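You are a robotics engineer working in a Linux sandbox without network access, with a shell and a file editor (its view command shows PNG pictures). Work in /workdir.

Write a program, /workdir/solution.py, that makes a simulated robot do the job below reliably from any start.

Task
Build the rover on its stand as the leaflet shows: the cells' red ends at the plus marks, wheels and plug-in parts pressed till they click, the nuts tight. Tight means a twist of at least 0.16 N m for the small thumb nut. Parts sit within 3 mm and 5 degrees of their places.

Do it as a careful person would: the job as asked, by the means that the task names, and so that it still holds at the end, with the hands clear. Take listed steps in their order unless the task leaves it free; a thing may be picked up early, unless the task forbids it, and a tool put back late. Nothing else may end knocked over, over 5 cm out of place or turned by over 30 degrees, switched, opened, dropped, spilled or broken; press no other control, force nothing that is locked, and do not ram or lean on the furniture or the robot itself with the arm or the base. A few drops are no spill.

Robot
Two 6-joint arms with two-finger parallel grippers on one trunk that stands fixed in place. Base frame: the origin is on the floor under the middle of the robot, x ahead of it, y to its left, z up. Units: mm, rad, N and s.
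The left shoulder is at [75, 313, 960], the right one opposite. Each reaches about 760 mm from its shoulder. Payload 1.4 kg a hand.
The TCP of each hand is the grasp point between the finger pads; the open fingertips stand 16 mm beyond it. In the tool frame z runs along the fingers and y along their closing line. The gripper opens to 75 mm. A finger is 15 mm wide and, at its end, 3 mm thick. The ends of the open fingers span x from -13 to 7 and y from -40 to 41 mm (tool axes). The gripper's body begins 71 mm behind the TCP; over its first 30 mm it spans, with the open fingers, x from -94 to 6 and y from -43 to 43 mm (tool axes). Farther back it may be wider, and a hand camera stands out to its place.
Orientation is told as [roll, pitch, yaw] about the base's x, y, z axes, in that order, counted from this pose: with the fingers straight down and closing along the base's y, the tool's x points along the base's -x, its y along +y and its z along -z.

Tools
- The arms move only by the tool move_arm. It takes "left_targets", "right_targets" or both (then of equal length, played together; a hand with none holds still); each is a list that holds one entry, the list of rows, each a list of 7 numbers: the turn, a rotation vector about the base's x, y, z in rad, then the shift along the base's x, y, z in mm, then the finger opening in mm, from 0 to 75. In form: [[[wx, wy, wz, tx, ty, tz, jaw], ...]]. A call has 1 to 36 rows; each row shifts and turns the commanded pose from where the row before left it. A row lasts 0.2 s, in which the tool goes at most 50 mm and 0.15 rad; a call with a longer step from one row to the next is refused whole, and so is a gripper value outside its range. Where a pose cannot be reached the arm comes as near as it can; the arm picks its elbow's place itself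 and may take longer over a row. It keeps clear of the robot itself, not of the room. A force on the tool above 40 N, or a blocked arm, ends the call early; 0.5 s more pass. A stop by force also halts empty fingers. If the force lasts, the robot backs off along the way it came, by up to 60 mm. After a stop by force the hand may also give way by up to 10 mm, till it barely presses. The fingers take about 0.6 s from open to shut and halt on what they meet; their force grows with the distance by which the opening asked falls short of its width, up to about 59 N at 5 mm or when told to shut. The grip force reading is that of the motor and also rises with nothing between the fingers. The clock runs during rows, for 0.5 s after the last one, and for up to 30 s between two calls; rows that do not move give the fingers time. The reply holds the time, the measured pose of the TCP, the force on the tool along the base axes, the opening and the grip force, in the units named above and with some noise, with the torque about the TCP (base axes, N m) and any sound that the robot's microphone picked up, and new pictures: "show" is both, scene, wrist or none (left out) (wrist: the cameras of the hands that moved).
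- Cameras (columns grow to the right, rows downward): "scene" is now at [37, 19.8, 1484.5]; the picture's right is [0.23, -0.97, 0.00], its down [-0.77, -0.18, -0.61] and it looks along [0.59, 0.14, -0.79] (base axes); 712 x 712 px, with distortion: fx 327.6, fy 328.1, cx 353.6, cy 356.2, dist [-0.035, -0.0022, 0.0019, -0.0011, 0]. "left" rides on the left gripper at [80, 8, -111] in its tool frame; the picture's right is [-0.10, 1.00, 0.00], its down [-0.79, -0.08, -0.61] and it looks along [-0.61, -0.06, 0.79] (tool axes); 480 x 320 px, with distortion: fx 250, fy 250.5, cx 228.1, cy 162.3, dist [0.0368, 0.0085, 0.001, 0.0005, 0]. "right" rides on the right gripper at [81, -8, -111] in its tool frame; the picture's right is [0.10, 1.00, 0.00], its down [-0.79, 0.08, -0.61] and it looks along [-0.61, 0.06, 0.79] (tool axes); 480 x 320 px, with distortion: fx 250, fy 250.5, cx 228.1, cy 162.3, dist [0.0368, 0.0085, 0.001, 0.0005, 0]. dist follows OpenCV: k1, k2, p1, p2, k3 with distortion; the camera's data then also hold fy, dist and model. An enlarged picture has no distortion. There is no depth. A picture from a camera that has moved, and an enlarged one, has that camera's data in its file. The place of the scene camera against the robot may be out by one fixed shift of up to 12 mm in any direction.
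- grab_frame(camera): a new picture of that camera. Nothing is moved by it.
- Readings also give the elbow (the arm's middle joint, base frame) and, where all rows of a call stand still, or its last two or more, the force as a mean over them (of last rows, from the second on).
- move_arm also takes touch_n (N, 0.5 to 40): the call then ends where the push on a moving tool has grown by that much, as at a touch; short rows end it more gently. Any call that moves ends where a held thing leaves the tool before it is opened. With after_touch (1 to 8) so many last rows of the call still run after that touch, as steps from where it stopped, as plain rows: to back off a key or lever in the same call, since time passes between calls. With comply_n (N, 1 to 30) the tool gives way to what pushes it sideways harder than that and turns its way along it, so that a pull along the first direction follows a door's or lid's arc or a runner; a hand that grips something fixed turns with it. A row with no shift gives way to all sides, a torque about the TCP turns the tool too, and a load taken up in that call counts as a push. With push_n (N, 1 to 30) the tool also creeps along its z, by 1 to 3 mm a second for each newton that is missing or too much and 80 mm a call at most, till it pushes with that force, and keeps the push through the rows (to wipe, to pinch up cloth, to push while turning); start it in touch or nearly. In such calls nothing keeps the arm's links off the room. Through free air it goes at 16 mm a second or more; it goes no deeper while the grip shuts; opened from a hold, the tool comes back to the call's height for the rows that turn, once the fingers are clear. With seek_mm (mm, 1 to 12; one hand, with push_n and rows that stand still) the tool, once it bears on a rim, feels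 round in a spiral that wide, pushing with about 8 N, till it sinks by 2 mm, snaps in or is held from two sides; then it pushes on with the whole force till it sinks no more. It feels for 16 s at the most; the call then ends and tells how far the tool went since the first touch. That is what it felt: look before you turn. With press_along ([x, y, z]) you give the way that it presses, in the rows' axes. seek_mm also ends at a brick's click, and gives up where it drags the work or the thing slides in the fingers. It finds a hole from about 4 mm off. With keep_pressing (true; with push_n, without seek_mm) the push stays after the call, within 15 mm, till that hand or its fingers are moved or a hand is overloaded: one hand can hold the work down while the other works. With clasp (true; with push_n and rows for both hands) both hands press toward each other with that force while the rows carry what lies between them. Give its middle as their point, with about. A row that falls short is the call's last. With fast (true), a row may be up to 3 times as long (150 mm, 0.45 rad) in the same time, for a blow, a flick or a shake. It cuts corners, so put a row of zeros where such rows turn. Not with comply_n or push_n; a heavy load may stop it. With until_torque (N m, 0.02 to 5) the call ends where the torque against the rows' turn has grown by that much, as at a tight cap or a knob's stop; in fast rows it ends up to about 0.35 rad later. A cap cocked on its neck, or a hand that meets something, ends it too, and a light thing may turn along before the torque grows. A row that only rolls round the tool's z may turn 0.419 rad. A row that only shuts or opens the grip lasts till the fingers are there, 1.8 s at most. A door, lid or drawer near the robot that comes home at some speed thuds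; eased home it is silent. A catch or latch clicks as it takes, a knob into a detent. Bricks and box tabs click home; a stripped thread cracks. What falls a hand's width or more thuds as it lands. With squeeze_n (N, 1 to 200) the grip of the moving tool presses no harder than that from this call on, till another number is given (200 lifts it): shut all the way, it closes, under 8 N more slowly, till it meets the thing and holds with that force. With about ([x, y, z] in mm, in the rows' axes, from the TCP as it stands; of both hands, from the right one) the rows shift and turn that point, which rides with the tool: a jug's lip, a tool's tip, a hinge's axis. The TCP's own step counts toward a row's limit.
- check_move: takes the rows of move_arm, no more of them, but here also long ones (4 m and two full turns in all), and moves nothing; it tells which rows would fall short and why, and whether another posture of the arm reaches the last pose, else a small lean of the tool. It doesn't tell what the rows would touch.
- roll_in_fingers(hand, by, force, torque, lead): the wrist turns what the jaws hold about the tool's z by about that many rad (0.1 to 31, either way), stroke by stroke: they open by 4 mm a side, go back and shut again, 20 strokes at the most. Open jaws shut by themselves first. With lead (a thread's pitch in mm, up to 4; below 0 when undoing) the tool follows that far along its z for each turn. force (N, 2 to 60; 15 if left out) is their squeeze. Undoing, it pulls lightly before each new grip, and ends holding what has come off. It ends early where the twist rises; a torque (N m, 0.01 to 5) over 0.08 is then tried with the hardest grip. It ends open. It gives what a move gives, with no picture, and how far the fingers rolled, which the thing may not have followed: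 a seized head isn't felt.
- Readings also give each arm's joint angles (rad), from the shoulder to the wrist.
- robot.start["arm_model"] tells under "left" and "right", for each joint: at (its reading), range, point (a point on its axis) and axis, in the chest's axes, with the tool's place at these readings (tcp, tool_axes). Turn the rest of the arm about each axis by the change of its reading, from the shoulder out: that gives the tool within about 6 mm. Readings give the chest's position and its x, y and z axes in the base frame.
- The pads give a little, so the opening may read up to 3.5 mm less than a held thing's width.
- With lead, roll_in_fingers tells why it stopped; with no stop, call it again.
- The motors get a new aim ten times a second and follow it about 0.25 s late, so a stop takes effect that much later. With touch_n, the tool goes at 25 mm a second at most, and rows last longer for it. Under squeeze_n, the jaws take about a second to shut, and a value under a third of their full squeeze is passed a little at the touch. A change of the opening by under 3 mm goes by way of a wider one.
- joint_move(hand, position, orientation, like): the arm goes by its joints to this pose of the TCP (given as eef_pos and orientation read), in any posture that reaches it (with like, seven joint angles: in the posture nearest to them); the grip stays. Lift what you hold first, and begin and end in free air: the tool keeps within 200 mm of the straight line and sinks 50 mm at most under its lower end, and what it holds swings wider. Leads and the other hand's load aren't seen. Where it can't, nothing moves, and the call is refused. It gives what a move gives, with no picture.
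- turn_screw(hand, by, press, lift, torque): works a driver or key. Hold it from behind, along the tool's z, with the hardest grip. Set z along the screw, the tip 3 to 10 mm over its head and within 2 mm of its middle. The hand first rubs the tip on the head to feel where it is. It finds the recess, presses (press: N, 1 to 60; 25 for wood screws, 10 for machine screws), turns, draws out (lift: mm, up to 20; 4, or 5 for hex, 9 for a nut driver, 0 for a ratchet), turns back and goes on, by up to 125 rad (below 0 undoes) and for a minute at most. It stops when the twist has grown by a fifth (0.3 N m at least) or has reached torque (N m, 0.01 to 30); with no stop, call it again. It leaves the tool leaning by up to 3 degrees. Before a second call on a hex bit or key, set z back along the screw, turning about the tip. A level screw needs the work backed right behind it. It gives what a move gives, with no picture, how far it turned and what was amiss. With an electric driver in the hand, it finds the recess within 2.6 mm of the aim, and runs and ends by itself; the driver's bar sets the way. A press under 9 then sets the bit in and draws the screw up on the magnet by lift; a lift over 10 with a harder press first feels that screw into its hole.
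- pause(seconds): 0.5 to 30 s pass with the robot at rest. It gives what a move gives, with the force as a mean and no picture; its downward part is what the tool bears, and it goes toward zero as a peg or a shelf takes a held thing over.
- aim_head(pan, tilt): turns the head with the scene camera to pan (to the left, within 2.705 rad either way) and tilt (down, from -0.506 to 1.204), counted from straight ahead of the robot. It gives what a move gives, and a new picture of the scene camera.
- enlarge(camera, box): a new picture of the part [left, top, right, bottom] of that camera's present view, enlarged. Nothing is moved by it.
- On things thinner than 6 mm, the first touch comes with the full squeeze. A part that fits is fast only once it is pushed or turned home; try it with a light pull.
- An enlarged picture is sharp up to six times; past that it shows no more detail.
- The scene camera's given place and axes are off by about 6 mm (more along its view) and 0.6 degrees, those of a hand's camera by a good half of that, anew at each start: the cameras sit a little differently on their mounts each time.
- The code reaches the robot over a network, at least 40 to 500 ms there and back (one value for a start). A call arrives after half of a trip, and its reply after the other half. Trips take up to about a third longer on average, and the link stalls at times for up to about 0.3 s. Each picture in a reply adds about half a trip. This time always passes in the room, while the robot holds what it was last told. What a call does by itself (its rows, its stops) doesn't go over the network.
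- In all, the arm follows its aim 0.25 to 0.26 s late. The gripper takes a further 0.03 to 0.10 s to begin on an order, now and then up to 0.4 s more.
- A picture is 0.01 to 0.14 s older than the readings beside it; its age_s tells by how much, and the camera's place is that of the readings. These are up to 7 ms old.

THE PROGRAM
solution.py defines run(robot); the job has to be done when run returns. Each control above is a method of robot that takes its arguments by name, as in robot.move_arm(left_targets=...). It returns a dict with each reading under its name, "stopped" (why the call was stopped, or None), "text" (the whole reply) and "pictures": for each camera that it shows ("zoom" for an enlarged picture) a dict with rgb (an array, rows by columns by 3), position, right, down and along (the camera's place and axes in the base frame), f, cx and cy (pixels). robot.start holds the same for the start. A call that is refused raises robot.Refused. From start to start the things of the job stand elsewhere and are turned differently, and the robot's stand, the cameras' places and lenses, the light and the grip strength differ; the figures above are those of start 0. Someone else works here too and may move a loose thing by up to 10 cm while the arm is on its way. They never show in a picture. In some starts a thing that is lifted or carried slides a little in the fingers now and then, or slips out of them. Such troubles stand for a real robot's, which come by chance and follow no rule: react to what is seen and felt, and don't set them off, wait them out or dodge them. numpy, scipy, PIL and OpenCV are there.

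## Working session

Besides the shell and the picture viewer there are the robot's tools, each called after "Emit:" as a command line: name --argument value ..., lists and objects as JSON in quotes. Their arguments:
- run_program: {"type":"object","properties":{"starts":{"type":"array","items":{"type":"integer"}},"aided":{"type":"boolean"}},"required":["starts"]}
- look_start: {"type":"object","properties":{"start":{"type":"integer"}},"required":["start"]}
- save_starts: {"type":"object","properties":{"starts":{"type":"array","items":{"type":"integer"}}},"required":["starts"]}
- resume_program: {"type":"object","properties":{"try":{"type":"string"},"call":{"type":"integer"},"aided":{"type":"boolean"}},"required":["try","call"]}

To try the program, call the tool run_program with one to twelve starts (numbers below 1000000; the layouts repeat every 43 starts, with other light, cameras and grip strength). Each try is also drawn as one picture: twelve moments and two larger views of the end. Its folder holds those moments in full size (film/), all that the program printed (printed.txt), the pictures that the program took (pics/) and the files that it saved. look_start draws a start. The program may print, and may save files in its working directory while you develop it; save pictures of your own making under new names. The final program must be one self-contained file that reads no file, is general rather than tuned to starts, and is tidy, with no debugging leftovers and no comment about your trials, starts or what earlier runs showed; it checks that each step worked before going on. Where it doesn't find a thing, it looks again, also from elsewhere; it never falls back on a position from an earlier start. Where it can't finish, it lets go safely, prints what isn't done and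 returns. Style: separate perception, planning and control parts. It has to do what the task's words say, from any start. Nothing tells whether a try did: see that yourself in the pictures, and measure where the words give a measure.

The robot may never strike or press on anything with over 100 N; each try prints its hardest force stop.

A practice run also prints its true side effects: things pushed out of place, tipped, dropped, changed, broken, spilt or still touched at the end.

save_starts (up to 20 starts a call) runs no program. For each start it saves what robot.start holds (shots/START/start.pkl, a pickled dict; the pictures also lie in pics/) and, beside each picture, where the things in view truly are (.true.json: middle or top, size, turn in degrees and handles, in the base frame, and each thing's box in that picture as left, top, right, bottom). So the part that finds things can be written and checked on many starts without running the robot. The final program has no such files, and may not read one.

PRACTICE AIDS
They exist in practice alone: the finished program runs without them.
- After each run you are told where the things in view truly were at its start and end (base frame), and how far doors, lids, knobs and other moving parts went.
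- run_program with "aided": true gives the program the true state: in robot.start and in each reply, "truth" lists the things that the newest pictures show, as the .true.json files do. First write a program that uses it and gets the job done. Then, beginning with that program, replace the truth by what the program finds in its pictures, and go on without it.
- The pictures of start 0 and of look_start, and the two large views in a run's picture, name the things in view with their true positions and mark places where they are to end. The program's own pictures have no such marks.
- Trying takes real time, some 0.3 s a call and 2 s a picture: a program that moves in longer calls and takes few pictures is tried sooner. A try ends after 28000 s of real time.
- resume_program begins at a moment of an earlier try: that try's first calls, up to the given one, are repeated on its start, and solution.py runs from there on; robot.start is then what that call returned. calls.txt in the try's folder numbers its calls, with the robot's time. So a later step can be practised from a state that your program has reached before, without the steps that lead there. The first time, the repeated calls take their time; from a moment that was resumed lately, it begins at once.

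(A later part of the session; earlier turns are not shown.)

Emit:
run_program --starts '[35,36,37,38,39,40,41,42]'

```text
start 35: the program ran to its end; ended at 934 s after 544 calls; force stops 0; side effects: none; picture: runs/028_start35/film.png
truly, at the start (base frame, mm): gear motor middle [393.0, 201.0, 762.0], turned -93.0 degrees; gear motor middle [298.0, -122.0, 762.0], turned -91.0 degrees; spacer middle [381.0, 278.0, 764.0], turned -51.0 degrees; spacer middle [544.0, 264.0, 746.0], turned -123.0 degrees; spacer middle [571.0, 330.0, 754.0], turned 72.0 degrees; rover deck middle [475.0, -234.0, 769.0], turned -93.0 degrees; rover cell middle [265.0, 313.0, 759.0], turned -93.0 degrees; rover cell middle [320.0, 311.0, 759.0], turned -93.0 degrees; ball caster middle [512.0, 125.0, 763.0], turned -91.0 degrees; line sensor middle [322.0, 185.0, 760.0], turned -93.0 degrees; drive wheel middle [403.0, 316.0, 778.0], turned 177.0 degrees; drive wheel middle [309.0, -249.0, 778.0], turned 177.0 degrees; small thumb nut middle [370.0, -96.0, 756.0], turned -93.0 degrees; small thumb nut middle [367.0, -156.0, 756.0], turned -93.0 degrees; small thumb nut middle [364.0, -216.0, 756.0], turned -93.0 degrees; control module middle [426.0, -109.0, 760.0], turned -93.0 degrees
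truly, at the end (base frame, mm): gear motor middle [388.0, 202.0, 762.0], turned -93.0 degrees; gear motor middle [298.0, -122.0, 762.0], turned -91.0 degrees; spacer middle [376.0, 279.0, 764.0], turned -50.0 degrees; spacer middle [544.0, 264.0, 746.0], turned -123.0 degrees; spacer middle [571.0, 330.0, 754.0], turned 72.0 degrees; rover deck middle [475.0, -234.0, 769.0], turned -93.0 degrees; rover cell middle [224.0, 310.0, 759.0], turned -93.0 degrees; rover cell middle [398.0, 420.0, 749.0], turned -90.0 degrees; ball caster middle [521.0, 97.0, 752.0], turned -10.0 degrees; line sensor middle [318.0, 185.0, 760.0], turned -92.0 degrees; drive wheel middle [395.0, 317.0, 778.0], turned 178.0 degrees; drive wheel middle [309.0, -249.0, 778.0], turned 177.0 degrees; small thumb nut middle [370.0, -96.0, 756.0], turned -93.0 degrees; small thumb nut middle [367.0, -156.0, 756.0], turned -93.0 degrees; small thumb nut middle [364.0, -216.0, 756.0], turned -93.0 degrees; control module middle [426.0, -109.0, 760.0], turned -93.0 degrees
rear cell: the left hand's camera does not make out the cell or the bench
rear cell: the left hand's camera does not make out the cell or the bench
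rear cell: the left hand's camera does not make out the cell or the bench
rear cell: the left hand's camera does not make out the cell or the bench
rear cell: the left hand's camera does not make out the cell or the bench
rear cell: the left hand's camera does not make out the cell or the bench
rear cell: the left hand's camera does not make out the cell or the bench
rear cell: the left hand's camera does not make out the cell or the bench
rear cell: the left hand's camera does not make out the cell or the bench
rear cell: the left hand's camera does not make out the cell or the bench
rear cell: the left hand's camera does not make out the cell or the bench
rear cell: the left hand's camera does not make out the cell or the bench
rear cell: the cell has not stayed where it was put
rear cell: the left hand's camera does not make out the cell or the bench
rear cell: the left hand's camera does not make out the cell or the bench
Not done: rear cell, front cell, line sensor, caster, left motor, right motor, left wheel, right wheel, rear spacer, left spacer, right spacer, deck, rear nut, left nut, right nut, beacon, distance sensor, control module.

start 36: the program ran to its end; ended at 1432 s after 859 calls; force stops 0; side effects: none; picture: runs/028_start36/film.png
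truly, at the start (base frame, mm): gear motor middle [494.0, 100.0, 762.0], turned -95.0 degrees; gear motor middle [392.0, -224.0, 762.0], turned -90.0 degrees; spacer middle [318.0, 237.0, 746.0], turned 77.0 degrees; spacer middle [520.0, 184.0, 764.0], turned -105.0 degrees; spacer middle [657.0, 215.0, 754.0], turned -87.0 degrees; rover deck middle [571.0, -332.0, 769.0], turned -91.0 degrees; rover cell middle [368.0, 215.0, 759.0], turned -94.0 degrees; rover cell middle [423.0, 211.0, 759.0], turned -94.0 degrees; ball caster middle [319.0, -75.0, 753.0], turned -105.0 degrees; line sensor middle [423.0, 86.0, 760.0], turned -94.0 degrees; drive wheel middle [506.0, 215.0, 778.0], turned 176.0 degrees; drive wheel middle [405.0, -350.0, 778.0], turned 179.0 degrees; small thumb nut middle [463.0, -196.0, 756.0], turned -91.0 degrees; small thumb nut middle [461.0, -256.0, 756.0], turned -91.0 degrees; small thumb nut middle [459.0, -316.0, 756.0], turned -91.0 degrees; control module middle [519.0, -208.0, 760.0], turned -91.0 degrees
truly, at the end (base frame, mm): spacer middle [501.0, -125.0, 789.0], turned -138.0 degrees; rover deck middle [537.0, -75.0, 810.0], turned -90.0 degrees; rover cell middle [485.0, -75.0, 784.0], turned -90.0 degrees; ball caster middle [452.0, -75.0, 773.0], turned -118.0 degrees; line sensor middle [427.0, -75.0, 776.0], turned -90.0 degrees; drive wheel middle [556.0, 2.0, 787.0], turned 17.0 degrees; drive wheel middle [556.0, -152.0, 787.0], turned 92.0 degrees; small thumb nut middle [587.0, -75.0, 814.0], turned -24.0 degrees; small thumb nut middle [501.0, -25.0, 814.0], turned -78.0 degrees; small thumb nut middle [501.0, -125.0, 814.0], turned 53.0 degrees; control module middle [537.0, -75.0, 821.0], turned -90.0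 degrees; distance sensor middle [488.0, -75.0, 829.0], turned -90.0 degrees; beacon middle [579.0, -116.0, 826.0], turned -70.0 degrees; orange t-shirt middle [521.0, -546.0, 793.0]; folded orange t-shirt middle [530.0, -553.0, 771.0], turned -89.0 degrees; folded orange t-shirt middle [539.0, -548.0, 750.0], turned -91.0 degrees
right spacer: the robot's body is in the way
rear nut: the fingers have not shut on the nut as they should
The rover is built.

start 37: the program ran to its end; ended at 1330 s after 769 calls; force stops 0; side effects: none; picture: runs/028_start37/film.png
truly, at the start (base frame, mm): gear motor middle [408.0, 155.0, 762.0], turned -89.0 degrees; gear motor middle [294.0, -187.0, 762.0], turned -87.0 degrees; spacer middle [490.0, 263.0, 764.0], turned -88.0 degrees; spacer middle [532.0, 246.0, 764.0], turned -86.0 degrees; spacer middle [593.0, 248.0, 754.0], turned -101.0 degrees; rover deck middle [480.0, -284.0, 769.0], turned -88.0 degrees; rover cell middle [271.0, 256.0, 759.0], turned -88.0 degrees; rover cell middle [326.0, 258.0, 759.0], turned -88.0 degrees; ball caster middle [209.0, -131.0, 753.0], turned 163.0 degrees; line sensor middle [339.0, 133.0, 760.0], turned -88.0 degrees; drive wheel middle [408.0, 271.0, 778.0], turned -178.0 degrees; drive wheel middle [315.0, -312.0, 778.0], turned -178.0 degrees; small thumb nut middle [363.0, -155.0, 756.0], turned -88.0 degrees; small thumb nut middle [365.0, -215.0, 756.0], turned -88.0 degrees; small thumb nut middle [367.0, -275.0, 756.0], turned -88.0 degrees; control module middle [420.0, -163.0, 760.0], turned -88.0 degrees
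truly, at the end (base frame, mm): gear motor middle [456.0, -69.0, 788.0], turned 90.0 degrees; spacer middle [402.0, -74.0, 789.0], turned -46.0 degrees; rover deck middle [437.0, -25.0, 810.0], turned -90.0 degrees; rover cell middle [385.0, -25.0, 784.0], turned -90.0 degrees; ball caster middle [352.0, -25.0, 773.0], turned 132.0 degrees; line sensor middle [327.0, -25.0, 776.0], turned -90.0 degrees; drive wheel middle [456.0, 52.0, 787.0], turned 178.0 degrees; drive wheel middle [456.0, -102.0, 787.0], turned 177.0 degrees; small thumb nut middle [487.0, -25.0, 814.0], turned 46.0 degrees; small thumb nut middle [401.0, 25.0, 814.0], turned 64.0 degrees; small thumb nut middle [401.0, -75.0, 814.0], turned -147.0 degrees; control module middle [437.0, -25.0, 821.0], turned -90.0 degrees; distance sensor middle [388.0, -25.0, 829.0], turned -90.0 degrees; beacon middle [479.0, -65.0, 826.0], turned -70.0 degrees; orange t-shirt middle [421.0, -497.0, 793.0]; folded orange t-shirt middle [430.0, -503.0, 771.0], turned -89.0 degrees
The rover is built.

start 38: the program ran to its end; ended at 1857 s after 1063 calls; force stops 0; side effects: none; picture: runs/028_start38/film.png
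truly, at the start (base frame, mm): gear motor middle [340.0, 207.0, 762.0], turned -89.0 degrees; gear motor middle [201.0, -140.0, 762.0], turned -87.0 degrees; spacer middle [434.0, 295.0, 764.0], turned -16.0 degrees; spacer middle [405.0, 308.0, 764.0], turned -32.0 degrees; spacer middle [528.0, 313.0, 754.0], turned -110.0 degrees; rover deck middle [385.0, -239.0, 769.0], turned -88.0 degrees; rover cell middle [204.0, 309.0, 759.0], turned -89.0 degrees; rover cell middle [259.0, 310.0, 759.0], turned -89.0 degrees; ball caster middle [391.0, 162.0, 763.0], turned -98.0 degrees; line sensor middle [271.0, 186.0, 760.0], turned -89.0 degrees; drive wheel middle [341.0, 323.0, 778.0], turned -178.0 degrees; drive wheel middle [220.0, -265.0, 778.0], turned -178.0 degrees; small thumb nut middle [270.0, -109.0, 756.0], turned -88.0 degrees; small thumb nut middle [271.0, -169.0, 756.0], turned -88.0 degrees; small thumb nut middle [273.0, -229.0, 756.0], turned -88.0 degrees; control module middle [327.0, -117.0, 760.0], turned -88.0 degrees
truly, at the end (base frame, mm): rover deck middle [387.0, 25.0, 810.0], turned -90.0 degrees; rover cell middle [335.0, 25.0, 784.0], turned -90.0 degrees; ball caster middle [302.0, 25.0, 773.0], turned 172.0 degrees; line sensor middle [277.0, 25.0, 776.0], turned -90.0 degrees; drive wheel middle [405.0, 102.0, 787.0], turned -180.0 degrees; drive wheel middle [406.0, -52.0, 787.0], turned 1.0 degrees; small thumb nut middle [437.0, 25.0, 814.0], turned -96.0 degrees; small thumb nut middle [351.0, 75.0, 814.0], turned 69.0 degrees; small thumb nut middle [351.0, -25.0, 814.0], turned -149.0 degrees; control module middle [387.0, 25.0, 821.0], turned -89.0 degrees; distance sensor middle [338.0, 25.0, 829.0], turned -90.0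 degrees; beacon middle [429.0, -16.0, 826.0], turned -160.0 degrees; orange t-shirt middle [371.0, -447.0, 793.0]; folded orange t-shirt middle [380.0, -453.0, 771.0], turned -89.0 degrees; folded orange t-shirt middle [388.0, -448.0, 750.0], turned -91.0 degrees; parts board middle [319.0, 252.0, 753.0], turned -89.0 degrees
left motor: the motor has slipped
left motor: the robot's body is in the way
left motor: the robot's body is in the way
left motor: the robot's body is in the way
left motor: no place is found for the motor
left motor: the robot's body is in the way
right motor: the robot's body is in the way
right motor: the robot's body is in the way
right motor: the robot's body is in the way
right motor: the robot's body is in the way
right motor: the robot's body is in the way
right motor: the motor has slipped
The rover is built.

start 39: the program ran to its end; ended at 1809 s after 985 calls; force stops 1, the hardest at 40 N; side effects: none; picture: runs/028_start39/film.png
truly, at the start (base frame, mm): gear motor middle [515.0, 115.0, 762.0], turned -91.0 degrees; gear motor middle [396.0, -225.0, 762.0], turned -90.0 degrees; spacer middle [696.0, 203.0, 754.0], turned -126.0 degrees; spacer middle [467.0, 211.0, 764.0], turned 85.0 degrees; spacer middle [600.0, 100.0, 764.0], turned -90.0 degrees; rover deck middle [576.0, -333.0, 769.0], turned -91.0 degrees; rover cell middle [381.0, 220.0, 759.0], turned -90.0 degrees; rover cell middle [436.0, 220.0, 759.0], turned -90.0 degrees; ball caster middle [322.0, 56.0, 753.0], turned -26.0 degrees; line sensor middle [445.0, 95.0, 760.0], turned -90.0 degrees; drive wheel middle [519.0, 230.0, 778.0], turned -180.0 degrees; drive wheel middle [409.0, -351.0, 778.0], turned 179.0 degrees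; small thumb nut middle [467.0, -198.0, 756.0], turned -91.0 degrees; small thumb nut middle [465.0, -257.0, 756.0], turned -91.0 degrees; small thumb nut middle [464.0, -317.0, 756.0], turned -91.0 degrees; control module middle [524.0, -209.0, 760.0], turned -91.0 degrees
truly, at the end (base frame, mm): gear motor middle [556.0, -30.0, 788.0], turned 90.0 degrees; gear motor middle [556.0, -120.0, 787.0], turned 100.0 degrees; spacer middle [587.0, -75.0, 789.0], turned -135.0 degrees; spacer middle [501.0, -25.0, 789.0], turned 104.0 degrees; spacer middle [500.0, -125.0, 789.0], turned -137.0 degrees; rover deck middle [536.0, -75.0, 810.0], turned -90.0 degrees; rover cell middle [485.0, -75.0, 784.0], turned -90.0 degrees; rover cell middle [520.0, -75.0, 784.0], turned -90.0 degrees; ball caster middle [452.0, -75.0, 773.0], turned 164.0 degrees; line sensor middle [427.0, -75.0, 776.0], turned -90.0 degrees; drive wheel middle [555.0, 2.0, 787.0], turned 1.0 degrees; drive wheel middle [556.0, -152.0, 787.0], turned 0.0 degrees; small thumb nut middle [587.0, -75.0, 814.0], turned -43.0 degrees; small thumb nut middle [501.0, -25.0, 814.0], turned -107.0 degrees; small thumb nut middle [501.0, -125.0, 814.0], turned -122.0 degrees; control module middle [536.0, -75.0, 821.0], turned -90.0 degrees
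front cell: the cell has slipped
right spacer: the spacer has slipped
right spacer: the right hand's camera has no clear view of the spacer
beacon: the fingers have not shut on the beacon as they should
The rover is built.

start 40: the program ran to its end; ended at 1351 s after 741 calls; force stops 0; side effects: none; picture: runs/028_start40/film.png
truly, at the start (base frame, mm): gear motor middle [406.0, 107.0, 762.0], turned -87.0 degrees; gear motor middle [280.0, -244.0, 762.0], turned -89.0 degrees; spacer middle [529.0, 213.0, 764.0], turned 124.0 degrees; spacer middle [392.0, 186.0, 764.0], turned -95.0 degrees; rover deck middle [462.0, -348.0, 769.0], turned -90.0 degrees; rover cell middle [266.0, 205.0, 759.0], turned -87.0 degrees; rover cell middle [321.0, 208.0, 759.0], turned -87.0 degrees; ball caster middle [254.0, -148.0, 753.0], turned 15.0 degrees; line sensor middle [337.0, 84.0, 760.0], turned -87.0 degrees; drive wheel middle [403.0, 223.0, 778.0], turned -177.0 degrees; drive wheel middle [296.0, -370.0, 778.0], turned -180.0 degrees; small thumb nut middle [350.0, -215.0, 756.0], turned -90.0 degrees; small thumb nut middle [350.0, -275.0, 756.0], turned -90.0 degrees; small thumb nut middle [350.0, -335.0, 756.0], turned -90.0 degrees; control module middle [407.0, -225.0, 760.0], turned -90.0 degrees; distance sensor middle [465.0, -225.0, 767.0], turned -90.0 degrees
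truly, at the end (base frame, mm): gear motor middle [456.0, -31.0, 787.0], turned 79.0 degrees; gear motor middle [456.0, -120.0, 787.0], turned 100.0 degrees; spacer middle [401.0, -125.0, 789.0], turned -126.0 degrees; spacer middle [487.0, -75.0, 789.0], turned -114.0 degrees; spacer middle [401.0, -25.0, 789.0], turned 94.0 degrees; rover deck middle [437.0, -75.0, 810.0], turned -90.0 degrees; rover cell middle [385.0, -75.0, 784.0], turned -90.0 degrees; rover cell middle [420.0, -75.0, 784.0], turned -90.0 degrees; ball caster middle [352.0, -75.0, 773.0], turned 6.0 degrees; line sensor middle [327.0, -75.0, 776.0], turned -90.0 degrees; drive wheel middle [456.0, 2.0, 787.0], turned 180.0 degrees; drive wheel middle [456.0, -152.0, 787.0], turned 85.0 degrees; small thumb nut middle [487.0, -75.0, 814.0], turned 45.0 degrees; small thumb nut middle [401.0, -25.0, 814.0], turned -99.0 degrees; small thumb nut middle [401.0, -125.0, 814.0], turned -153.0 degrees; control module middle [437.0, -75.0, 821.0], turned -90.0 degrees
The rover is built.

start 41: the program ran to its end; ended at 1731 s after 944 calls; force stops 0; side effects: none; picture: runs/028_start41/film.png
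truly, at the start (base frame, mm): gear motor middle [494.0, 191.0, 762.0], turned -92.0 degrees; gear motor middle [380.0, -144.0, 762.0], turned -89.0 degrees; spacer middle [608.0, 276.0, 764.0], turned -127.0 degrees; spacer middle [698.0, 319.0, 754.0], turned 3.0 degrees; spacer middle [579.0, 174.0, 764.0], turned -92.0 degrees; rover deck middle [562.0, -248.0, 769.0], turned -90.0 degrees; rover cell middle [364.0, 301.0, 759.0], turned -92.0 degrees; rover cell middle [419.0, 299.0, 759.0], turned -92.0 degrees; ball caster middle [320.0, 47.0, 753.0], turned 78.0 degrees; line sensor middle [424.0, 174.0, 760.0], turned -92.0 degrees; drive wheel middle [501.0, 307.0, 778.0], turned 178.0 degrees; drive wheel middle [396.0, -270.0, 778.0], turned -180.0 degrees; small thumb nut middle [450.0, -115.0, 756.0], turned -90.0 degrees; small thumb nut middle [450.0, -175.0, 756.0], turned -90.0 degrees; small thumb nut middle [450.0, -235.0, 756.0], turned -90.0 degrees; control module middle [507.0, -125.0, 760.0], turned -90.0 degrees
truly, at the end (base frame, mm): gear motor middle [556.0, -19.0, 788.0], turned 90.0 degrees; spacer middle [501.0, -25.0, 789.0], turned 125.0 degrees; rover deck middle [537.0, 26.0, 810.0], turned -90.0 degrees; rover cell middle [485.0, 25.0, 784.0], turned -90.0 degrees; ball caster middle [452.0, 25.0, 773.0], turned -113.0 degrees; line sensor middle [427.0, 25.0, 776.0], turned -90.0 degrees; drive wheel middle [556.0, 103.0, 787.0], turned 165.0 degrees; drive wheel middle [556.0, -51.0, 787.0], turned 1.0 degrees; small thumb nut middle [587.0, 26.0, 814.0], turned 22.0 degrees; small thumb nut middle [501.0, 75.0, 814.0], turned -11.0 degrees; small thumb nut middle [501.0, -25.0, 814.0], turned -143.0 degrees; control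 module middle [537.0, 26.0, 822.0], turned -90.0 degrees; distance sensor middle [488.0, 26.0, 829.0], turned -90.0 degrees; beacon middle [579.0, -15.0, 826.0], turned -50.0 degrees; orange t-shirt middle [524.0, -449.0, 793.0]; folded orange t-shirt middle [534.0, -456.0, 771.0], turned -88.0 degrees
rear spacer: the left hand's camera has no clear view of the spacer
rear nut: the robot's body is in the way
The nut has not gone in.
The rover is built.

start 42: the program ran to its end; ended at 950 s after 837 calls; force stops 0; side effects: none; picture: runs/028_start42/film.png
truly, at the start (base frame, mm): gear motor middle [515.0, 265.0, 762.0], turned -91.0 degrees; gear motor middle [372.0, -90.0, 762.0], turned -85.0 degrees; spacer middle [680.0, 362.0, 754.0], turned -6.0 degrees; spacer middle [578.0, 372.0, 764.0], turned 11.0 degrees; spacer middle [620.0, 381.0, 764.0], turned -9.0 degrees; rover deck middle [560.0, -182.0, 769.0], turned -86.0 degrees; rover cell middle [381.0, 370.0, 759.0], turned -90.0 degrees; rover cell middle [436.0, 370.0, 759.0], turned -90.0 degrees; ball caster middle [332.0, 89.0, 753.0], turned -56.0 degrees; line sensor middle [445.0, 245.0, 760.0], turned -90.0 degrees; drive wheel middle [519.0, 380.0, 778.0], turned -180.0 degrees; drive wheel middle [396.0, -215.0, 778.0], turned -176.0 degrees; small thumb nut middle [440.0, -56.0, 756.0], turned -86.0 degrees; small thumb nut middle [444.0, -116.0, 756.0], turned -86.0 degrees; small thumb nut middle [448.0, -176.0, 756.0], turned -86.0 degrees; control module middle [497.0, -63.0, 760.0], turned -86.0 degrees
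truly, at the end (base frame, mm): gear motor middle [552.0, 141.0, 787.0], turned 93.0 degrees; gear motor middle [566.0, 55.0, 795.0], turned -115.0 degrees; spacer middle [358.0, 15.0, 746.0], turned -7.0 degrees; spacer middle [407.0, 297.0, 756.0], turned -157.0 degrees; spacer middle [613.0, 417.0, 756.0], turned -16.0 degrees; rover deck middle [560.0, -182.0, 769.0], turned -86.0 degrees; rover cell middle [489.0, 86.0, 784.0], turned -82.0 degrees; rover cell middle [524.0, 92.0, 784.0], turned -81.0 degrees; ball caster middle [457.0, 81.0, 773.0], turned -45.0 degrees; line sensor middle [432.0, 78.0, 776.0], turned -81.0 degrees; drive wheel middle [547.0, 173.0, 787.0], turned -171.0 degrees; drive wheel middle [560.0, 9.0, 768.0], turned -60.0 degrees; small thumb nut middle [440.0, -56.0, 756.0], turned -86.0 degrees; small thumb nut middle [444.0, -116.0, 756.0], turned -86.0 degrees; small thumb nut middle [448.0, -176.0, 756.0], turned -86.0 degrees; control module middle [497.0, -63.0, 760.0], turned -86.0 degrees
rear spacer: the left hand's camera does not make out the spacer or the bench
rear spacer: the left hand's camera does not make out the spacer or the bench
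rear spacer: the left hand's camera does not make out the spacer or the bench
rear spacer: the left hand's camera does not make out the spacer or the bench
rear spacer: the left hand's camera does not make out the spacer or the bench
rear spacer: the left hand's camera does not make out the spacer or the bench
rear spacer: the left hand's camera does not make out the spacer or the bench
rear spacer: the spacer has not stayed where it was put
rear spacer: the left hand's camera does not make out the spacer or the bench
rear spacer: the left hand's camera does not make out the spacer or the bench
rear spacer: the left hand's camera does not make out the spacer or the bench
rear spacer: the spacer has slipped
rear spacer: the left hand's camera does not make out the spacer or the bench
rear spacer: the fingers have not shut on the spacer as they should
rear spacer: the left hand's camera does not make out the spacer or the bench
rear spacer: the left hand's camera has no clear view of the spacer
Not done: rear spacer, left spacer, right spacer, deck, rear nut, left nut, right nut, beacon, distance sensor, control module.
```

```bash
cd /workdir; ls; ls runs | tail -20; cmp solution.py tmp/solution_027.py && echo same
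```

```text
dev
pics
runs
shots
solution.py
src
start0
tmp
026_start221
026_start224
026_start226
026_start229
026_start232
026_start236
026_start239
026_start240
026_start243
026_start246
027_start33
027_start34
028_start35
028_start36
028_start37
028_start38
028_start39
028_start40
028_start41
028_start42
same
```

```bash
cd /workdir; ls runs/028_start35 runs/028_start35/film; head -c 2500 runs/028_start35/printed.txt; ls runs/028_start35/pics | head -60; head -40 runs/028_start35/calls.txt | cut -c1-200; nproc
```

```text
runs/028_start35:
calls.txt
film
film.png
pics
printed.txt
solution.py

runs/028_start35/film:
00_0s.png
01_24s.png
02_73s.png
03_114s.png
04_171s.png
05_217s.png
06_310s.png
07_385s.png
08_529s.png
09_654s.png
10_850s.png
11_934s.png
rear cell: the left hand's camera does not make out the cell or the bench
rear cell: the left hand's camera does not make out the cell or the bench
rear cell: the left hand's camera does not make out the cell or the bench
rear cell: the left hand's camera does not make out the cell or the bench
rear cell: the left hand's camera does not make out the cell or the bench
rear cell: the left hand's camera does not make out the cell or the bench
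rear cell: the left hand's camera does not make out the cell or the bench
rear cell: the left hand's camera does not make out the cell or the bench
rear cell: the left hand's camera does not make out the cell or the bench
rear cell: the left hand's camera does not make out the cell or the bench
rear cell: the left hand's camera does not make out the cell or the bench
rear cell: the left hand's camera does not make out the cell or the bench
rear cell: the cell has not stayed where it was put
rear cell: the left hand's camera does not make out the cell or the bench
rear cell: the left hand's camera does not make out the cell or the bench
Not done: rear cell, front cell, line sensor, caster, left motor, right motor, left wheel, right wheel, rear spacer, left spacer, right spacer, deck, rear nut, left nut, right nut, beacon, distance sensor, control module.
000_left.json
000_left.png
000_right.json
000_right.png
000_scene.json
000_scene.png
004_scene.json
004_scene.png
005_zoom.json
005_zoom.png
006_zoom.json
006_zoom.png
007_zoom.json
007_zoom.png
008_zoom.json
008_zoom.png
009_zoom.json
009_zoom.png
010_zoom.json
010_zoom.png
011_zoom.json
011_zoom.png
012_zoom.json
012_zoom.png
016_right.json
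016_right.png
017_right.json
017_right.png
019_right.json
019_right.png
020_right.json
020_right.png
023_right.json
023_right.png
028_left.json
028_left.png
029_left.json
029_left.png
031_left.json
031_left.png
032_left.json
032_left.png
035_left.json
035_left.png
038_left.json
038_left.png
042_left.json
042_left.png
046_right.json
046_right.png
050_left.json
050_left.png
054_right.json
054_right.png
058_left.json
058_left.png
062_right.json
062_right.png
066_left.json
066_left.png
1 3.3 s move_arm
2 8.0 s move_arm
3 9.5 s aim_head
4 10.2 s enlarge
5 10.8 s enlarge
6 11.5 s enlarge
7 12.1 s enlarge
8 12.7 s enlarge
9 13.4 s enlarge
10 14.1 s enlarge
11 14.7 s enlarge
12 24.0 s move_arm
13 24.4 s grab_frame
14 25.1 s grab_frame
15 27.9 s move_arm
16 28.2 s grab_frame
17 28.9 s grab_frame
18 32.6 s move_arm
19 33.0 s grab_frame
20 38.0 s move_arm
21 43.0 s move_arm
22 43.5 s grab_frame
23 44.1 s grab_frame
24 46.9 s move_arm
25 47.3 s grab_frame
26 47.9 s grab_frame
27 51.4 s move_arm
28 51.8 s grab_frame
29 60.4 s move_arm
30 60.8 s grab_frame
31 73.2 s move_arm
32 75.9 s move_arm
33 76.3 s grab_frame
34 83.5 s move_arm
35 87.8 s move_arm
36 88.3 s grab_frame
37 93.1 s move_arm
38 97.1 s move_arm
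39 97.5 s grab_frame
40 104.8 s move_arm
2
```

View /workdir/runs/028_start35/film.png

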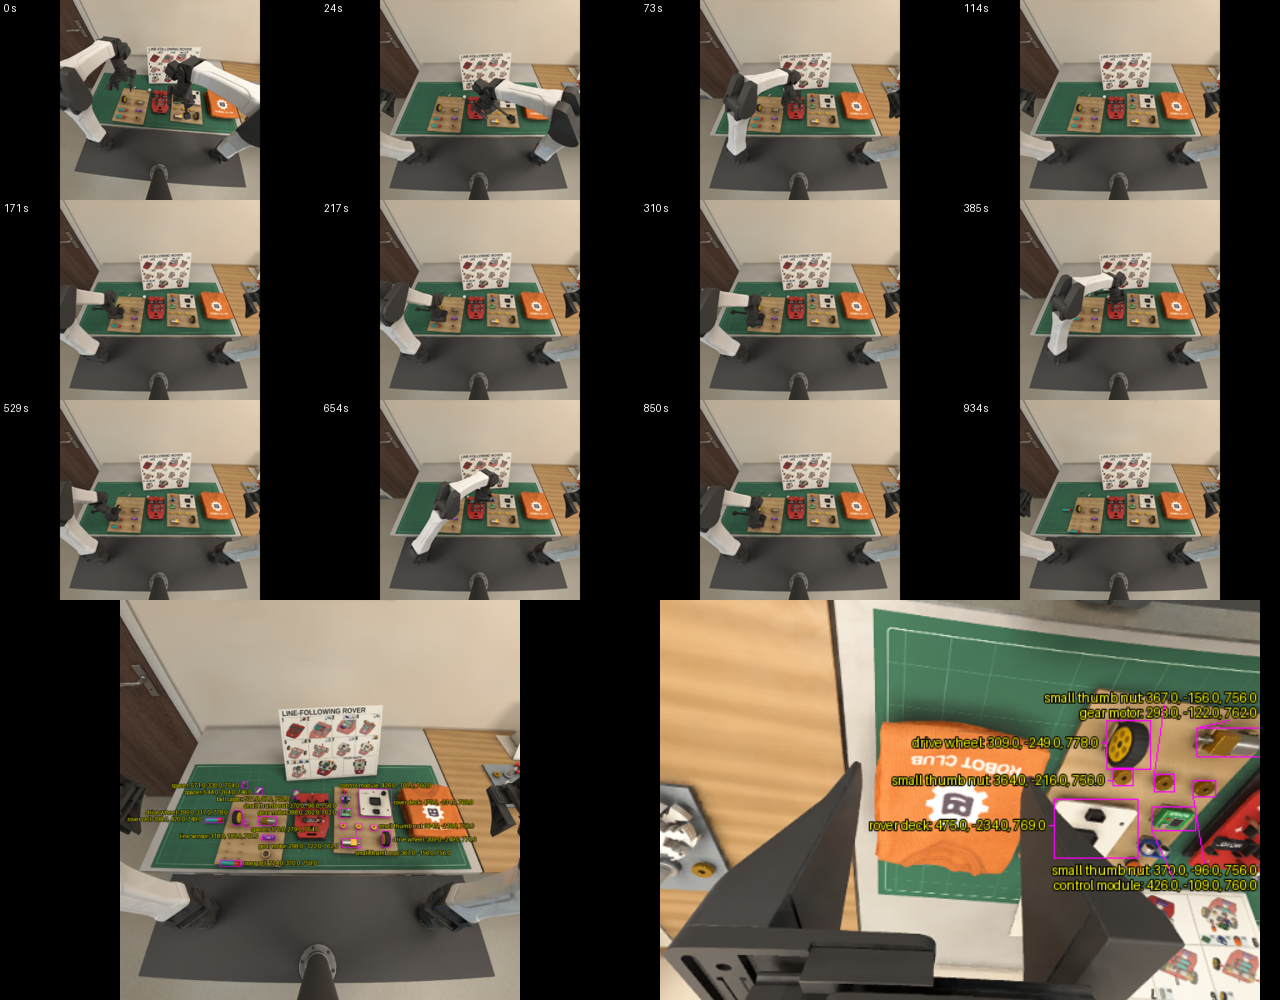

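```bash
cd /workdir; cat src/f_eyes.py; grep -n "def " src/d_bench.py src/h_work.py
```

```text
from e_arm import *


# ======================================================================
# Perception: looking with the hands' cameras
# ======================================================================

def hand_bodies(arm, frame, riding, weight=0):
    """The fingers and the palm; frame is the tool's pose."""
    return [Body(FINGERS[s], frame @ pose((0, s * arm.width / 2, 0)), riding=riding, weight=weight)
            for s in (1, -1)] + [Body(PALM, frame, riding=riding, weight=0)]


class Sight:
    """What a hand's camera shows now, with an enlargement round one part. It also teaches the arm where it is."""

    def __init__(self, arm, bench, part, loosenings):
        self.arm, self.bench, self.part = arm, bench, part
        if arm.load is not None:
            arm.load.pose = arm.pose @ arm.hold
        self.views = [self.picture(arm.robot.grab_frame(camera=arm.name), arm.name)]
        if part is not None:
            self.enlarge(part)
        arm.calibration.arrive(arm.q)
        self.hand = hand_bodies(arm, inverse(arm.mount), True)
        self.sure = self.place_camera(loosenings)
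        self.camera = arm.pose @ arm.mount

    def picture(self, reply, name):
        self.arm.read(reply)
        return View(reply["pictures"][name])

    def enlarge(self, part):
        seen = apply(inverse(self.arm.pose @ self.arm.mount) @ part.pose, part.shape.points)
        pixels, size = self.views[0].pixels(seen), self.views[0].size
        span = size * np.clip(np.max((np.ptp(pixels, axis=0) + 50) / size), 0.33, 0.6)
        corner = np.clip((pixels.min(axis=0) + pixels.max(axis=0) - span) / 2, 0, size - span)
        reply = self.arm.robot.enlarge(camera=self.arm.name, box=[int(v) for v in (*corner, *(corner + span))])
        self.views[1:] = [self.picture(reply, "zoom")]

    def place_camera(self, loosenings):
        """Fit the camera to the known things, within ever wider bounds; tell whether they bear it out."""
        arm, bench = self.arm, self.bench
        guess, doubt = arm.pose @ arm.mount, arm.calibration.doubt
        bodies = [Body(b.shape, b.pose, weight=b.weight) for b in bench.fixtures()] + self.hand
        bodies += [Body(p.shape, p.pose, weight=0 if p is self.part or p.rough else 0.5) for p in bench.parts if p is not arm.load]
        if arm.load is not None:
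            bodies.append(Body(arm.load.shape, inverse(arm.mount) @ arm.hold, riding=True, weight=0))
        for times in loosenings:
            arm.calibration.loosen(times)
            expected = arm.calibration.spread(arm.q, guess[:3, 3])
            reach = 1.8 * self.views[0].f * np.sqrt(np.trace(expected[:3, :3]) + np.trace(expected[3:, 3:]) / 200 ** 2)
            coarse = Fit(self.views[:1], guess, expected, bodies)
            coarse.slide(np.clip(reach, 10, 50))
            coarse.refine((24, 16, 16, 12, 6) if reach > 50 else (16, 12, 6) if reach > 16 else (8, 4))
            fit = Fit(self.views, guess, expected, bodies)
            fit.eye.pose = coarse.camera
            fit.refine((5, 3, 2))
            if fit.eye.support > 0.45 + 0.01 * times and fit.eye.count > 40 + 15 * times:
                note("  look", arm.name[0], difference(fit.camera, guess), fit.eye.support, fit.eye.count, times or "")
                arm.calibration.learn(arm.q, arm.mount, fit.camera, fit.eye.doubt)
                return True
        note("  look FAILED", arm.name[0], difference(fit.camera, guess), fit.eye.support, fit.eye.count)
        arm.calibration.doubt = doubt
        return False

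    def fit(self, at, freedom, reaches=(8, 4)):
        """The part's body, fitted from a pose within some freedom."""
        kind = self.part.kind
        body = Body(kind.shape, at, freedom)
        bodies = [body] + hiding(self.bench.bodies([self.part]), apply(at, kind.middle), 120) + self.hand
        fit = Fit(self.views, self.camera, None, bodies)
        Fit(self.views[:1], self.camera, None, bodies).refine(reaches)
        fit.refine((6, 4, 3, 2))
        body.pose = spun_like(kind, body.pose, at)
        return body

    def either_way_up(self, nut):
        """The better reading of a nut's body; from above, one that lies collar up also shows all the edges of an upright one."""
        over = self.fit(nut.pose @ pose(axes=rot_x(np.pi)), nut.spread)
        return max(nut, over, key=lambda b: b.support + 0.1 * (b.pose[2, 2] < 0 and b.support > 0.7))

    def toppled(self, at):
        """The part's body, fitted as having been tipped from a pose in one way after another."""
        tips = [np.r_[rot_z(way) @ X * angle, 5 * angle * Z] for way in np.arange(8) * np.pi / 4 for angle in (0.35, 0.8)]
        bodies = [self.fit(nudged(at, tip), spread(10, 3), (16, 8, 4)) for tip in tips]
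        for keep in (5, 3):
            bodies = [self.fit(b.pose, spread(10, 4)) for b in sorted(bodies, key=lambda b: -b.support)[:keep]]
        return bodies

    def hides(self, body):
        """Tell whether a body lies all but wholly behind other things or outside the picture."""
        view, corners = self.views[0], apply(body.seen_from(self.camera), body.shape.points)
        depths = cast(view, self.camera, self.bench.bodies([self.part]) + self.hand, view.pixels(corners))[0]
        return np.mean((depths < corners[:, 2] - 3) | ~view.holds(view.pixels(corners))) > 0.7

    def search(self):
        """A search in this view, for which the part in question is not on the bench."""
        bench = copy.copy(self.bench)
        bench.parts = [p for p in bench.parts if p is not self.part]
        return Search(self.views[0], self.camera, bench, self.hand)


class Eyes:
    """Keeps the bench, the held parts and the arms' calibrations up to date."""

    BACKDROP = Shape([box(-3000, 3000, -3000, 3000, 1000, 1001, (125, 120, 100), plain=True, shiny=True)])

    def __init__(self, robot):
        self.survey = Survey(robot)
        self.bench, view = self.survey.run()
        Search(view, self.survey.camera, self.bench).complete()

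    def review(self):
        """Go over the bench again with the head's camera."""
        view = self.survey.again(self.bench)
        Search(view, self.survey.camera, self.bench).complete()

    def look(self, arm, part=None):
        """A sight; if the camera cannot be placed in it, a second one for which the arm has been given time to come to rest."""
        sight = Sight(arm, self.bench, part, (0, 5))
        if sight.sure:
            return sight
        arm.read(arm.robot.pause(seconds=1))
        return Sight(arm, self.bench, part, (0, 12))

    def scan(self, arm):
        """Look with a hand's camera for the parts that the bench lacks."""
        sight = self.look(arm)
        if sight.sure:
            Search(sight.views[0], sight.camera, self.bench, sight.hand).complete()

    def find_mount(self, arm, doubt):
        """Tell from the fingers where the camera sits on the hand; returns the doubt that is left."""
        view = View(arm.robot.grab_frame(camera=arm.name)["pictures"][arm.name])
        bodies = hand_bodies(arm, np.eye(4), False, 1) + [Body(self.BACKDROP, arm.mount, weight=0)]
        fit = Fit([view], arm.mount, doubt, bodies).refine((20, 12, 6, 3))
        if fit.eye.support < 0.5:
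            return doubt
        arm.mount = fit.camera
        return 2 * fit.eye.doubt

    def read_part(self, sight):
        """The best reading of a loose part in a sight, and whether it lies level; it is sought round its last place if need be."""
        part, kind = sight.part, sight.part.kind
        readings = [(sight.fit(part.pose, part.freedom), part.level)]
        if part.rough or readings[0][0].support < kind.clear:
            others = sight.search().candidates(kind, lambda place: length((place - part.middle)[:2]) < 140)[:5]
            if others and length(others[0].middle - part.middle) > 12:
                sight.enlarge(others[0])
            readings += [(sight.fit(p.pose, p.freedom), p.level) for p in others]
        body, level = max(readings, key=lambda r: r[0].support + 0.06 * r[1] + 0.03 * (r is readings[0]))
        near_edge = len(self.bench.floors(apply(body.pose, kind.middle), kind.radius)) > 1
        if kind is not SPACER and body.support < (0.75 if near_edge else 0.55):
            leaning = max(sight.toppled(body.pose), key=lambda b: b.support * (b.count > 40))
            if leaning.support > max(0.75, body.support + 0.12):
                body, level = leaning, False
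        if kind is NUT and abs(body.pose[2, 2]) > 0.9:
            body = sight.either_way_up(body)
        note("locate", kind.name, difference(body.pose, part.pose), level, [round(r[0].support, 2) for r in readings], body.count)
        return body, level

    def locate(self, arm, part):
        """Note how a loose part lies; if the view leaves that unclear, the part is to be looked at from elsewhere."""
        sight = self.look(arm, part)
        body, level = self.read_part(sight)
        least = 0.3 if not part.rough or part.merit > Part.SURE else 0.7 if 0 < part.merit < Part.LIKELY else 0.5
        hidden = body.count < 40 and (sight.hides(body) or body.count < 25 and body.support < least)
        if part.doubts < 2 and (hidden or part.kind is SPACER and least < body.support < SPACER.clear):
            arm.shunned.append((arm.pose, 2.0))
            part.rough, part.doubts = True, part.doubts + 1
            raise Trouble(f"the {arm.name} hand's camera has no clear view of the {part.kind.name}")
        if hidden or body.support < least:
            self.bench.lose(part)
            raise Trouble(f"the {part.kind.name} is not where it was")
        part.pose, part.level, part.rough, part.merit = turned_like(part.kind, body.pose, part.pose), level, False, 0.0
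        sunk = self.bench.floors(part.middle, 0)[0] - apply(part.pose, part.shape.points)[:, 2].min()
        part.pose = shifted(part.pose, sunk * (0 < sunk < 1.5) * Z)

    def see_grasped(self, arm, part):
        """Note how a part sits in the fingers that have just shut on it."""
        freedom = spread((1.5, 1.5, 2), 1.5) if part.level else spread(4, 1.5)
        body = self.look(arm, part).fit(part.pose, freedom)
        note("grasped", difference(body.pose, part.pose), body.support, body.count)
        if body.support > 0.3:
            part.pose = body.pose
        arm.load, arm.hold, arm.held_width = part, inverse(arm.pose) @ part.pose, arm.width

    def see_load(self, arm):
        """Note where the hand and its load are, which may have slid or swung between the pads; tell whether both are made out."""
        sight = self.look(arm, arm.load)
        if not sight.sure:
            return False
        at = arm.pose @ arm.hold
        ray, freedom = unit((at - sight.camera)[:3, 3]), spread(0.6, 0.35)
        if arm.load.kind is SPACER and ray[2] > -0.7:
            freedom[3:, 3:] += 1.5 ** 2 * np.outer(ray, ray)
        body = sight.fit(at, freedom)
        change = difference(body.pose, at)
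        moved = length(change[3:]) > 0.7 or length(change[:3]) > 0.025
        if moved or body.support < 0.6:
            pinch, freedom = apply(arm.pose, PINCH_POINT), spread((1.5, 8, 1.5), (3, 0.4, 3), arm.pose)
            swings = [pose(pinch, turn(arm.pose[:3, 1] * a)) @ pose(-pinch)
                      for a in (0, -0.25, 0.25)[:1 if body.support > 0.6 else 3]]
            slid = max((sight.fit(swing @ at, freedom, (16, 8, 4)) for swing in swings), key=lambda b: b.support)
            note("  slid?", change, body.support, difference(slid.pose, at), slid.support)
            if slid.support > body.support + (-0.02 if moved else 0.08):
                body = slid
        note("hold", difference(inverse(arm.pose) @ body.pose, arm.hold), body.support, body.count)
        if body.support < (0.55 if arm.load.kind is SPACER else 0.3) and body.count > 30:
            return False
        arm.load.pose, arm.hold = body.pose, inverse(arm.pose) @ body.pose
        return True

    def see_left(self, arm, part):
        """Tell whether a part lies where the hand has left it, and a spacer round its post rather than beside that."""
        sight = self.look(arm, part)
        body = sight.fit(part.pose, spread(1.5, (1, 1, 0.5)))
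        note("left", difference(body.pose, part.pose), body.support, body.count)
        if part.kind is SPACER and part.seat:
            for angle in np.arange(6) * np.pi / 3:
                beside = sight.fit(shifted(part.pose, rot_z(angle) @ X * 9.3), spread(1.5, (2, 2, 0.5)))
                if beside.support > body.support and length((beside.pose - part.pose)[:3, 3]) > 6:
                    body = beside
        there = body.support > 0.35 and is_near(body.pose, part.pose, 2.8, 4.5)
        if not there and body.support > 0.6 and not part.kind.push:
            part.pose = body.pose
        return there

    def see_nut(self, arm, nut):
        """Note how high a nut stands on its post; tell whether it may be there."""
        body = self.look(arm, nut).fit(nut.pose, spread((1, 1, 0), (0.3, 0.3, 1.5)))
        note("nut", difference(body.pose, self.bench.chassis.pose @ nut.seat.pose)[3:], body.support)
        if body.support > 0.4:
            nut.pose = shifted(nut.pose, Z * (body.pose - nut.pose)[2, 3])
        return body.support > 0.5 or body.count < 30
src/d_bench.py:21:    def __init__(self, kind, at, level=True, rough=False, merit=0.0):
src/d_bench.py:27:    def freedom(self):
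src/d_bench.py:31:    def middle(self):
src/d_bench.py:35:def spun_like(kind, at, like):
src/d_bench.py:43:def turned_like(kind, at, like):
src/d_bench.py:48:def is_near(at, goal, way, degrees):
src/d_bench.py:53:def tint(rgb):
src/d_bench.py:61:def resting_turns(kind):
src/d_bench.py:85:    def __init__(self, chassis):
src/d_bench.py:94:    def fixtures(self):
src/d_bench.py:97:    def bodies(self, without=()):
src/d_bench.py:100:    def loose(self, kind):
src/d_bench.py:103:    def mounted(self, seat):
src/d_bench.py:106:    def lose(self, part):
src/d_bench.py:111:    def lacking(self):
src/d_bench.py:117:    def boards(self):
src/d_bench.py:121:    def overlap(self, points):
src/d_bench.py:126:    def floors(self, place, reach):
src/d_bench.py:138:    def top_view(self, view, camera, height, half=(300, 700), cell=2.0):
src/d_bench.py:153:    def __init__(self, robot):
src/d_bench.py:157:    def enlarged(self, points):
src/d_bench.py:170:    def whole(self, bench):
src/d_bench.py:173:    def run(self):
src/d_bench.py:186:    def again(self, bench):
src/d_bench.py:193:    def red_plates(self):
src/d_bench.py:206:    def find_chassis(self, view, guess):
src/d_bench.py:217:    def tray_middle(self, view, bench, tray):
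src/d_bench.py:227:    def find_trays(self, view, bench):
src/d_bench.py:251:    def find_obstacles(self, bench):
src/d_bench.py:280:def still_there(view, camera, bench, part):
src/d_bench.py:287:def hiding(bodies, place, reach):
src/d_bench.py:293:def resemblance(hue, level, colour, darker=0.3):
src/d_bench.py:301:def before_lens(points):
src/d_bench.py:311:    def __init__(self, view, camera, bench, hand=()):
src/d_bench.py:331:    def painted(self):
src/d_bench.py:350:    def light(small, expected, known):
src/d_bench.py:360:    def shade(small, expected, known):
src/d_bench.py:366:    def ray(self, cell):
src/d_bench.py:369:    def met(self, cell, height):
src/d_bench.py:374:    def cell_of(self, points):
src/d_bench.py:377:    def spots(self, kind):
src/d_bench.py:394:    def evidence(self, kind, at, reach):
src/d_bench.py:415:    def floor(self, cell):
src/d_bench.py:420:    def guesses(self, kind, cell):
src/d_bench.py:443:    def settled(self, kind, at, leans):
src/d_bench.py:467:    def candidates(self, kind, wanted=lambda place: True):
src/d_bench.py:484:    def complete(self):
src/h_work.py:14:    def __init__(self, eyes, planner):
src/h_work.py:17:    def use(self, arm):
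src/h_work.py:23:    def travel(self, arm, joints):
src/h_work.py:26:    def hover(self, arm, tool, rise):
src/h_work.py:29:    def withdraw(self, arm):
src/h_work.py:34:    def calibrate(self, arm):
src/h_work.py:45:    def check_reach(self, arm, tool, way):
src/h_work.py:51:    def visit(self, carry):
src/h_work.py:61:    def straddle(self, arm, part, grasp, see):
src/h_work.py:80:    def take(self, carry):
src/h_work.py:99:    def lift(self, carry):
src/h_work.py:112:    def check_load(self, arm):
src/h_work.py:116:    def deliver(self, carry):
src/h_work.py:133:    def approach(self, carry):
src/h_work.py:150:    def try_seat(self, carry, attempt):
src/h_work.py:171:    def is_fast(self, carry):
src/h_work.py:181:    def lean(self, carry, way):
src/h_work.py:187:    def feel(self, carry, way, radius):
src/h_work.py:195:    def enter(self, carry, pace):
src/h_work.py:215:    def slide_home(self, carry):
src/h_work.py:230:    def press(self, carry, force):
src/h_work.py:238:    def press_home(self, carry):
src/h_work.py:252:    def grip_higher(self, carry, rise):
src/h_work.py:262:    def start_nut(self, carry, radius):
src/h_work.py:275:    def release(self, carry):
src/h_work.py:289:    def level_wheel(self, carry):
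src/h_work.py:301:    def put_back(self, carry):
src/h_work.py:313:    def recover(self, carry):
src/h_work.py:334:    def tighten(self, nut):
src/h_work.py:361:    def turn_nut(self, stroke, nut, firm, push):
src/h_work.py:396:    def __init__(self, robot):
src/h_work.py:407:    def prepare(self):
src/h_work.py:416:    def look_down_on(self, place):
src/h_work.py:428:    def scan(self, near, kind=None):
src/h_work.py:437:    def find(self, kind):
src/h_work.py:455:    def inspect(self, part):
src/h_work.py:463:    def reconsider(self, seat):
src/h_work.py:474:    def bring(self, seat):
src/h_work.py:497:    def mount(self, seat):
src/h_work.py:515:    def stand_clear(self):
src/h_work.py:523:def run(robot):
```

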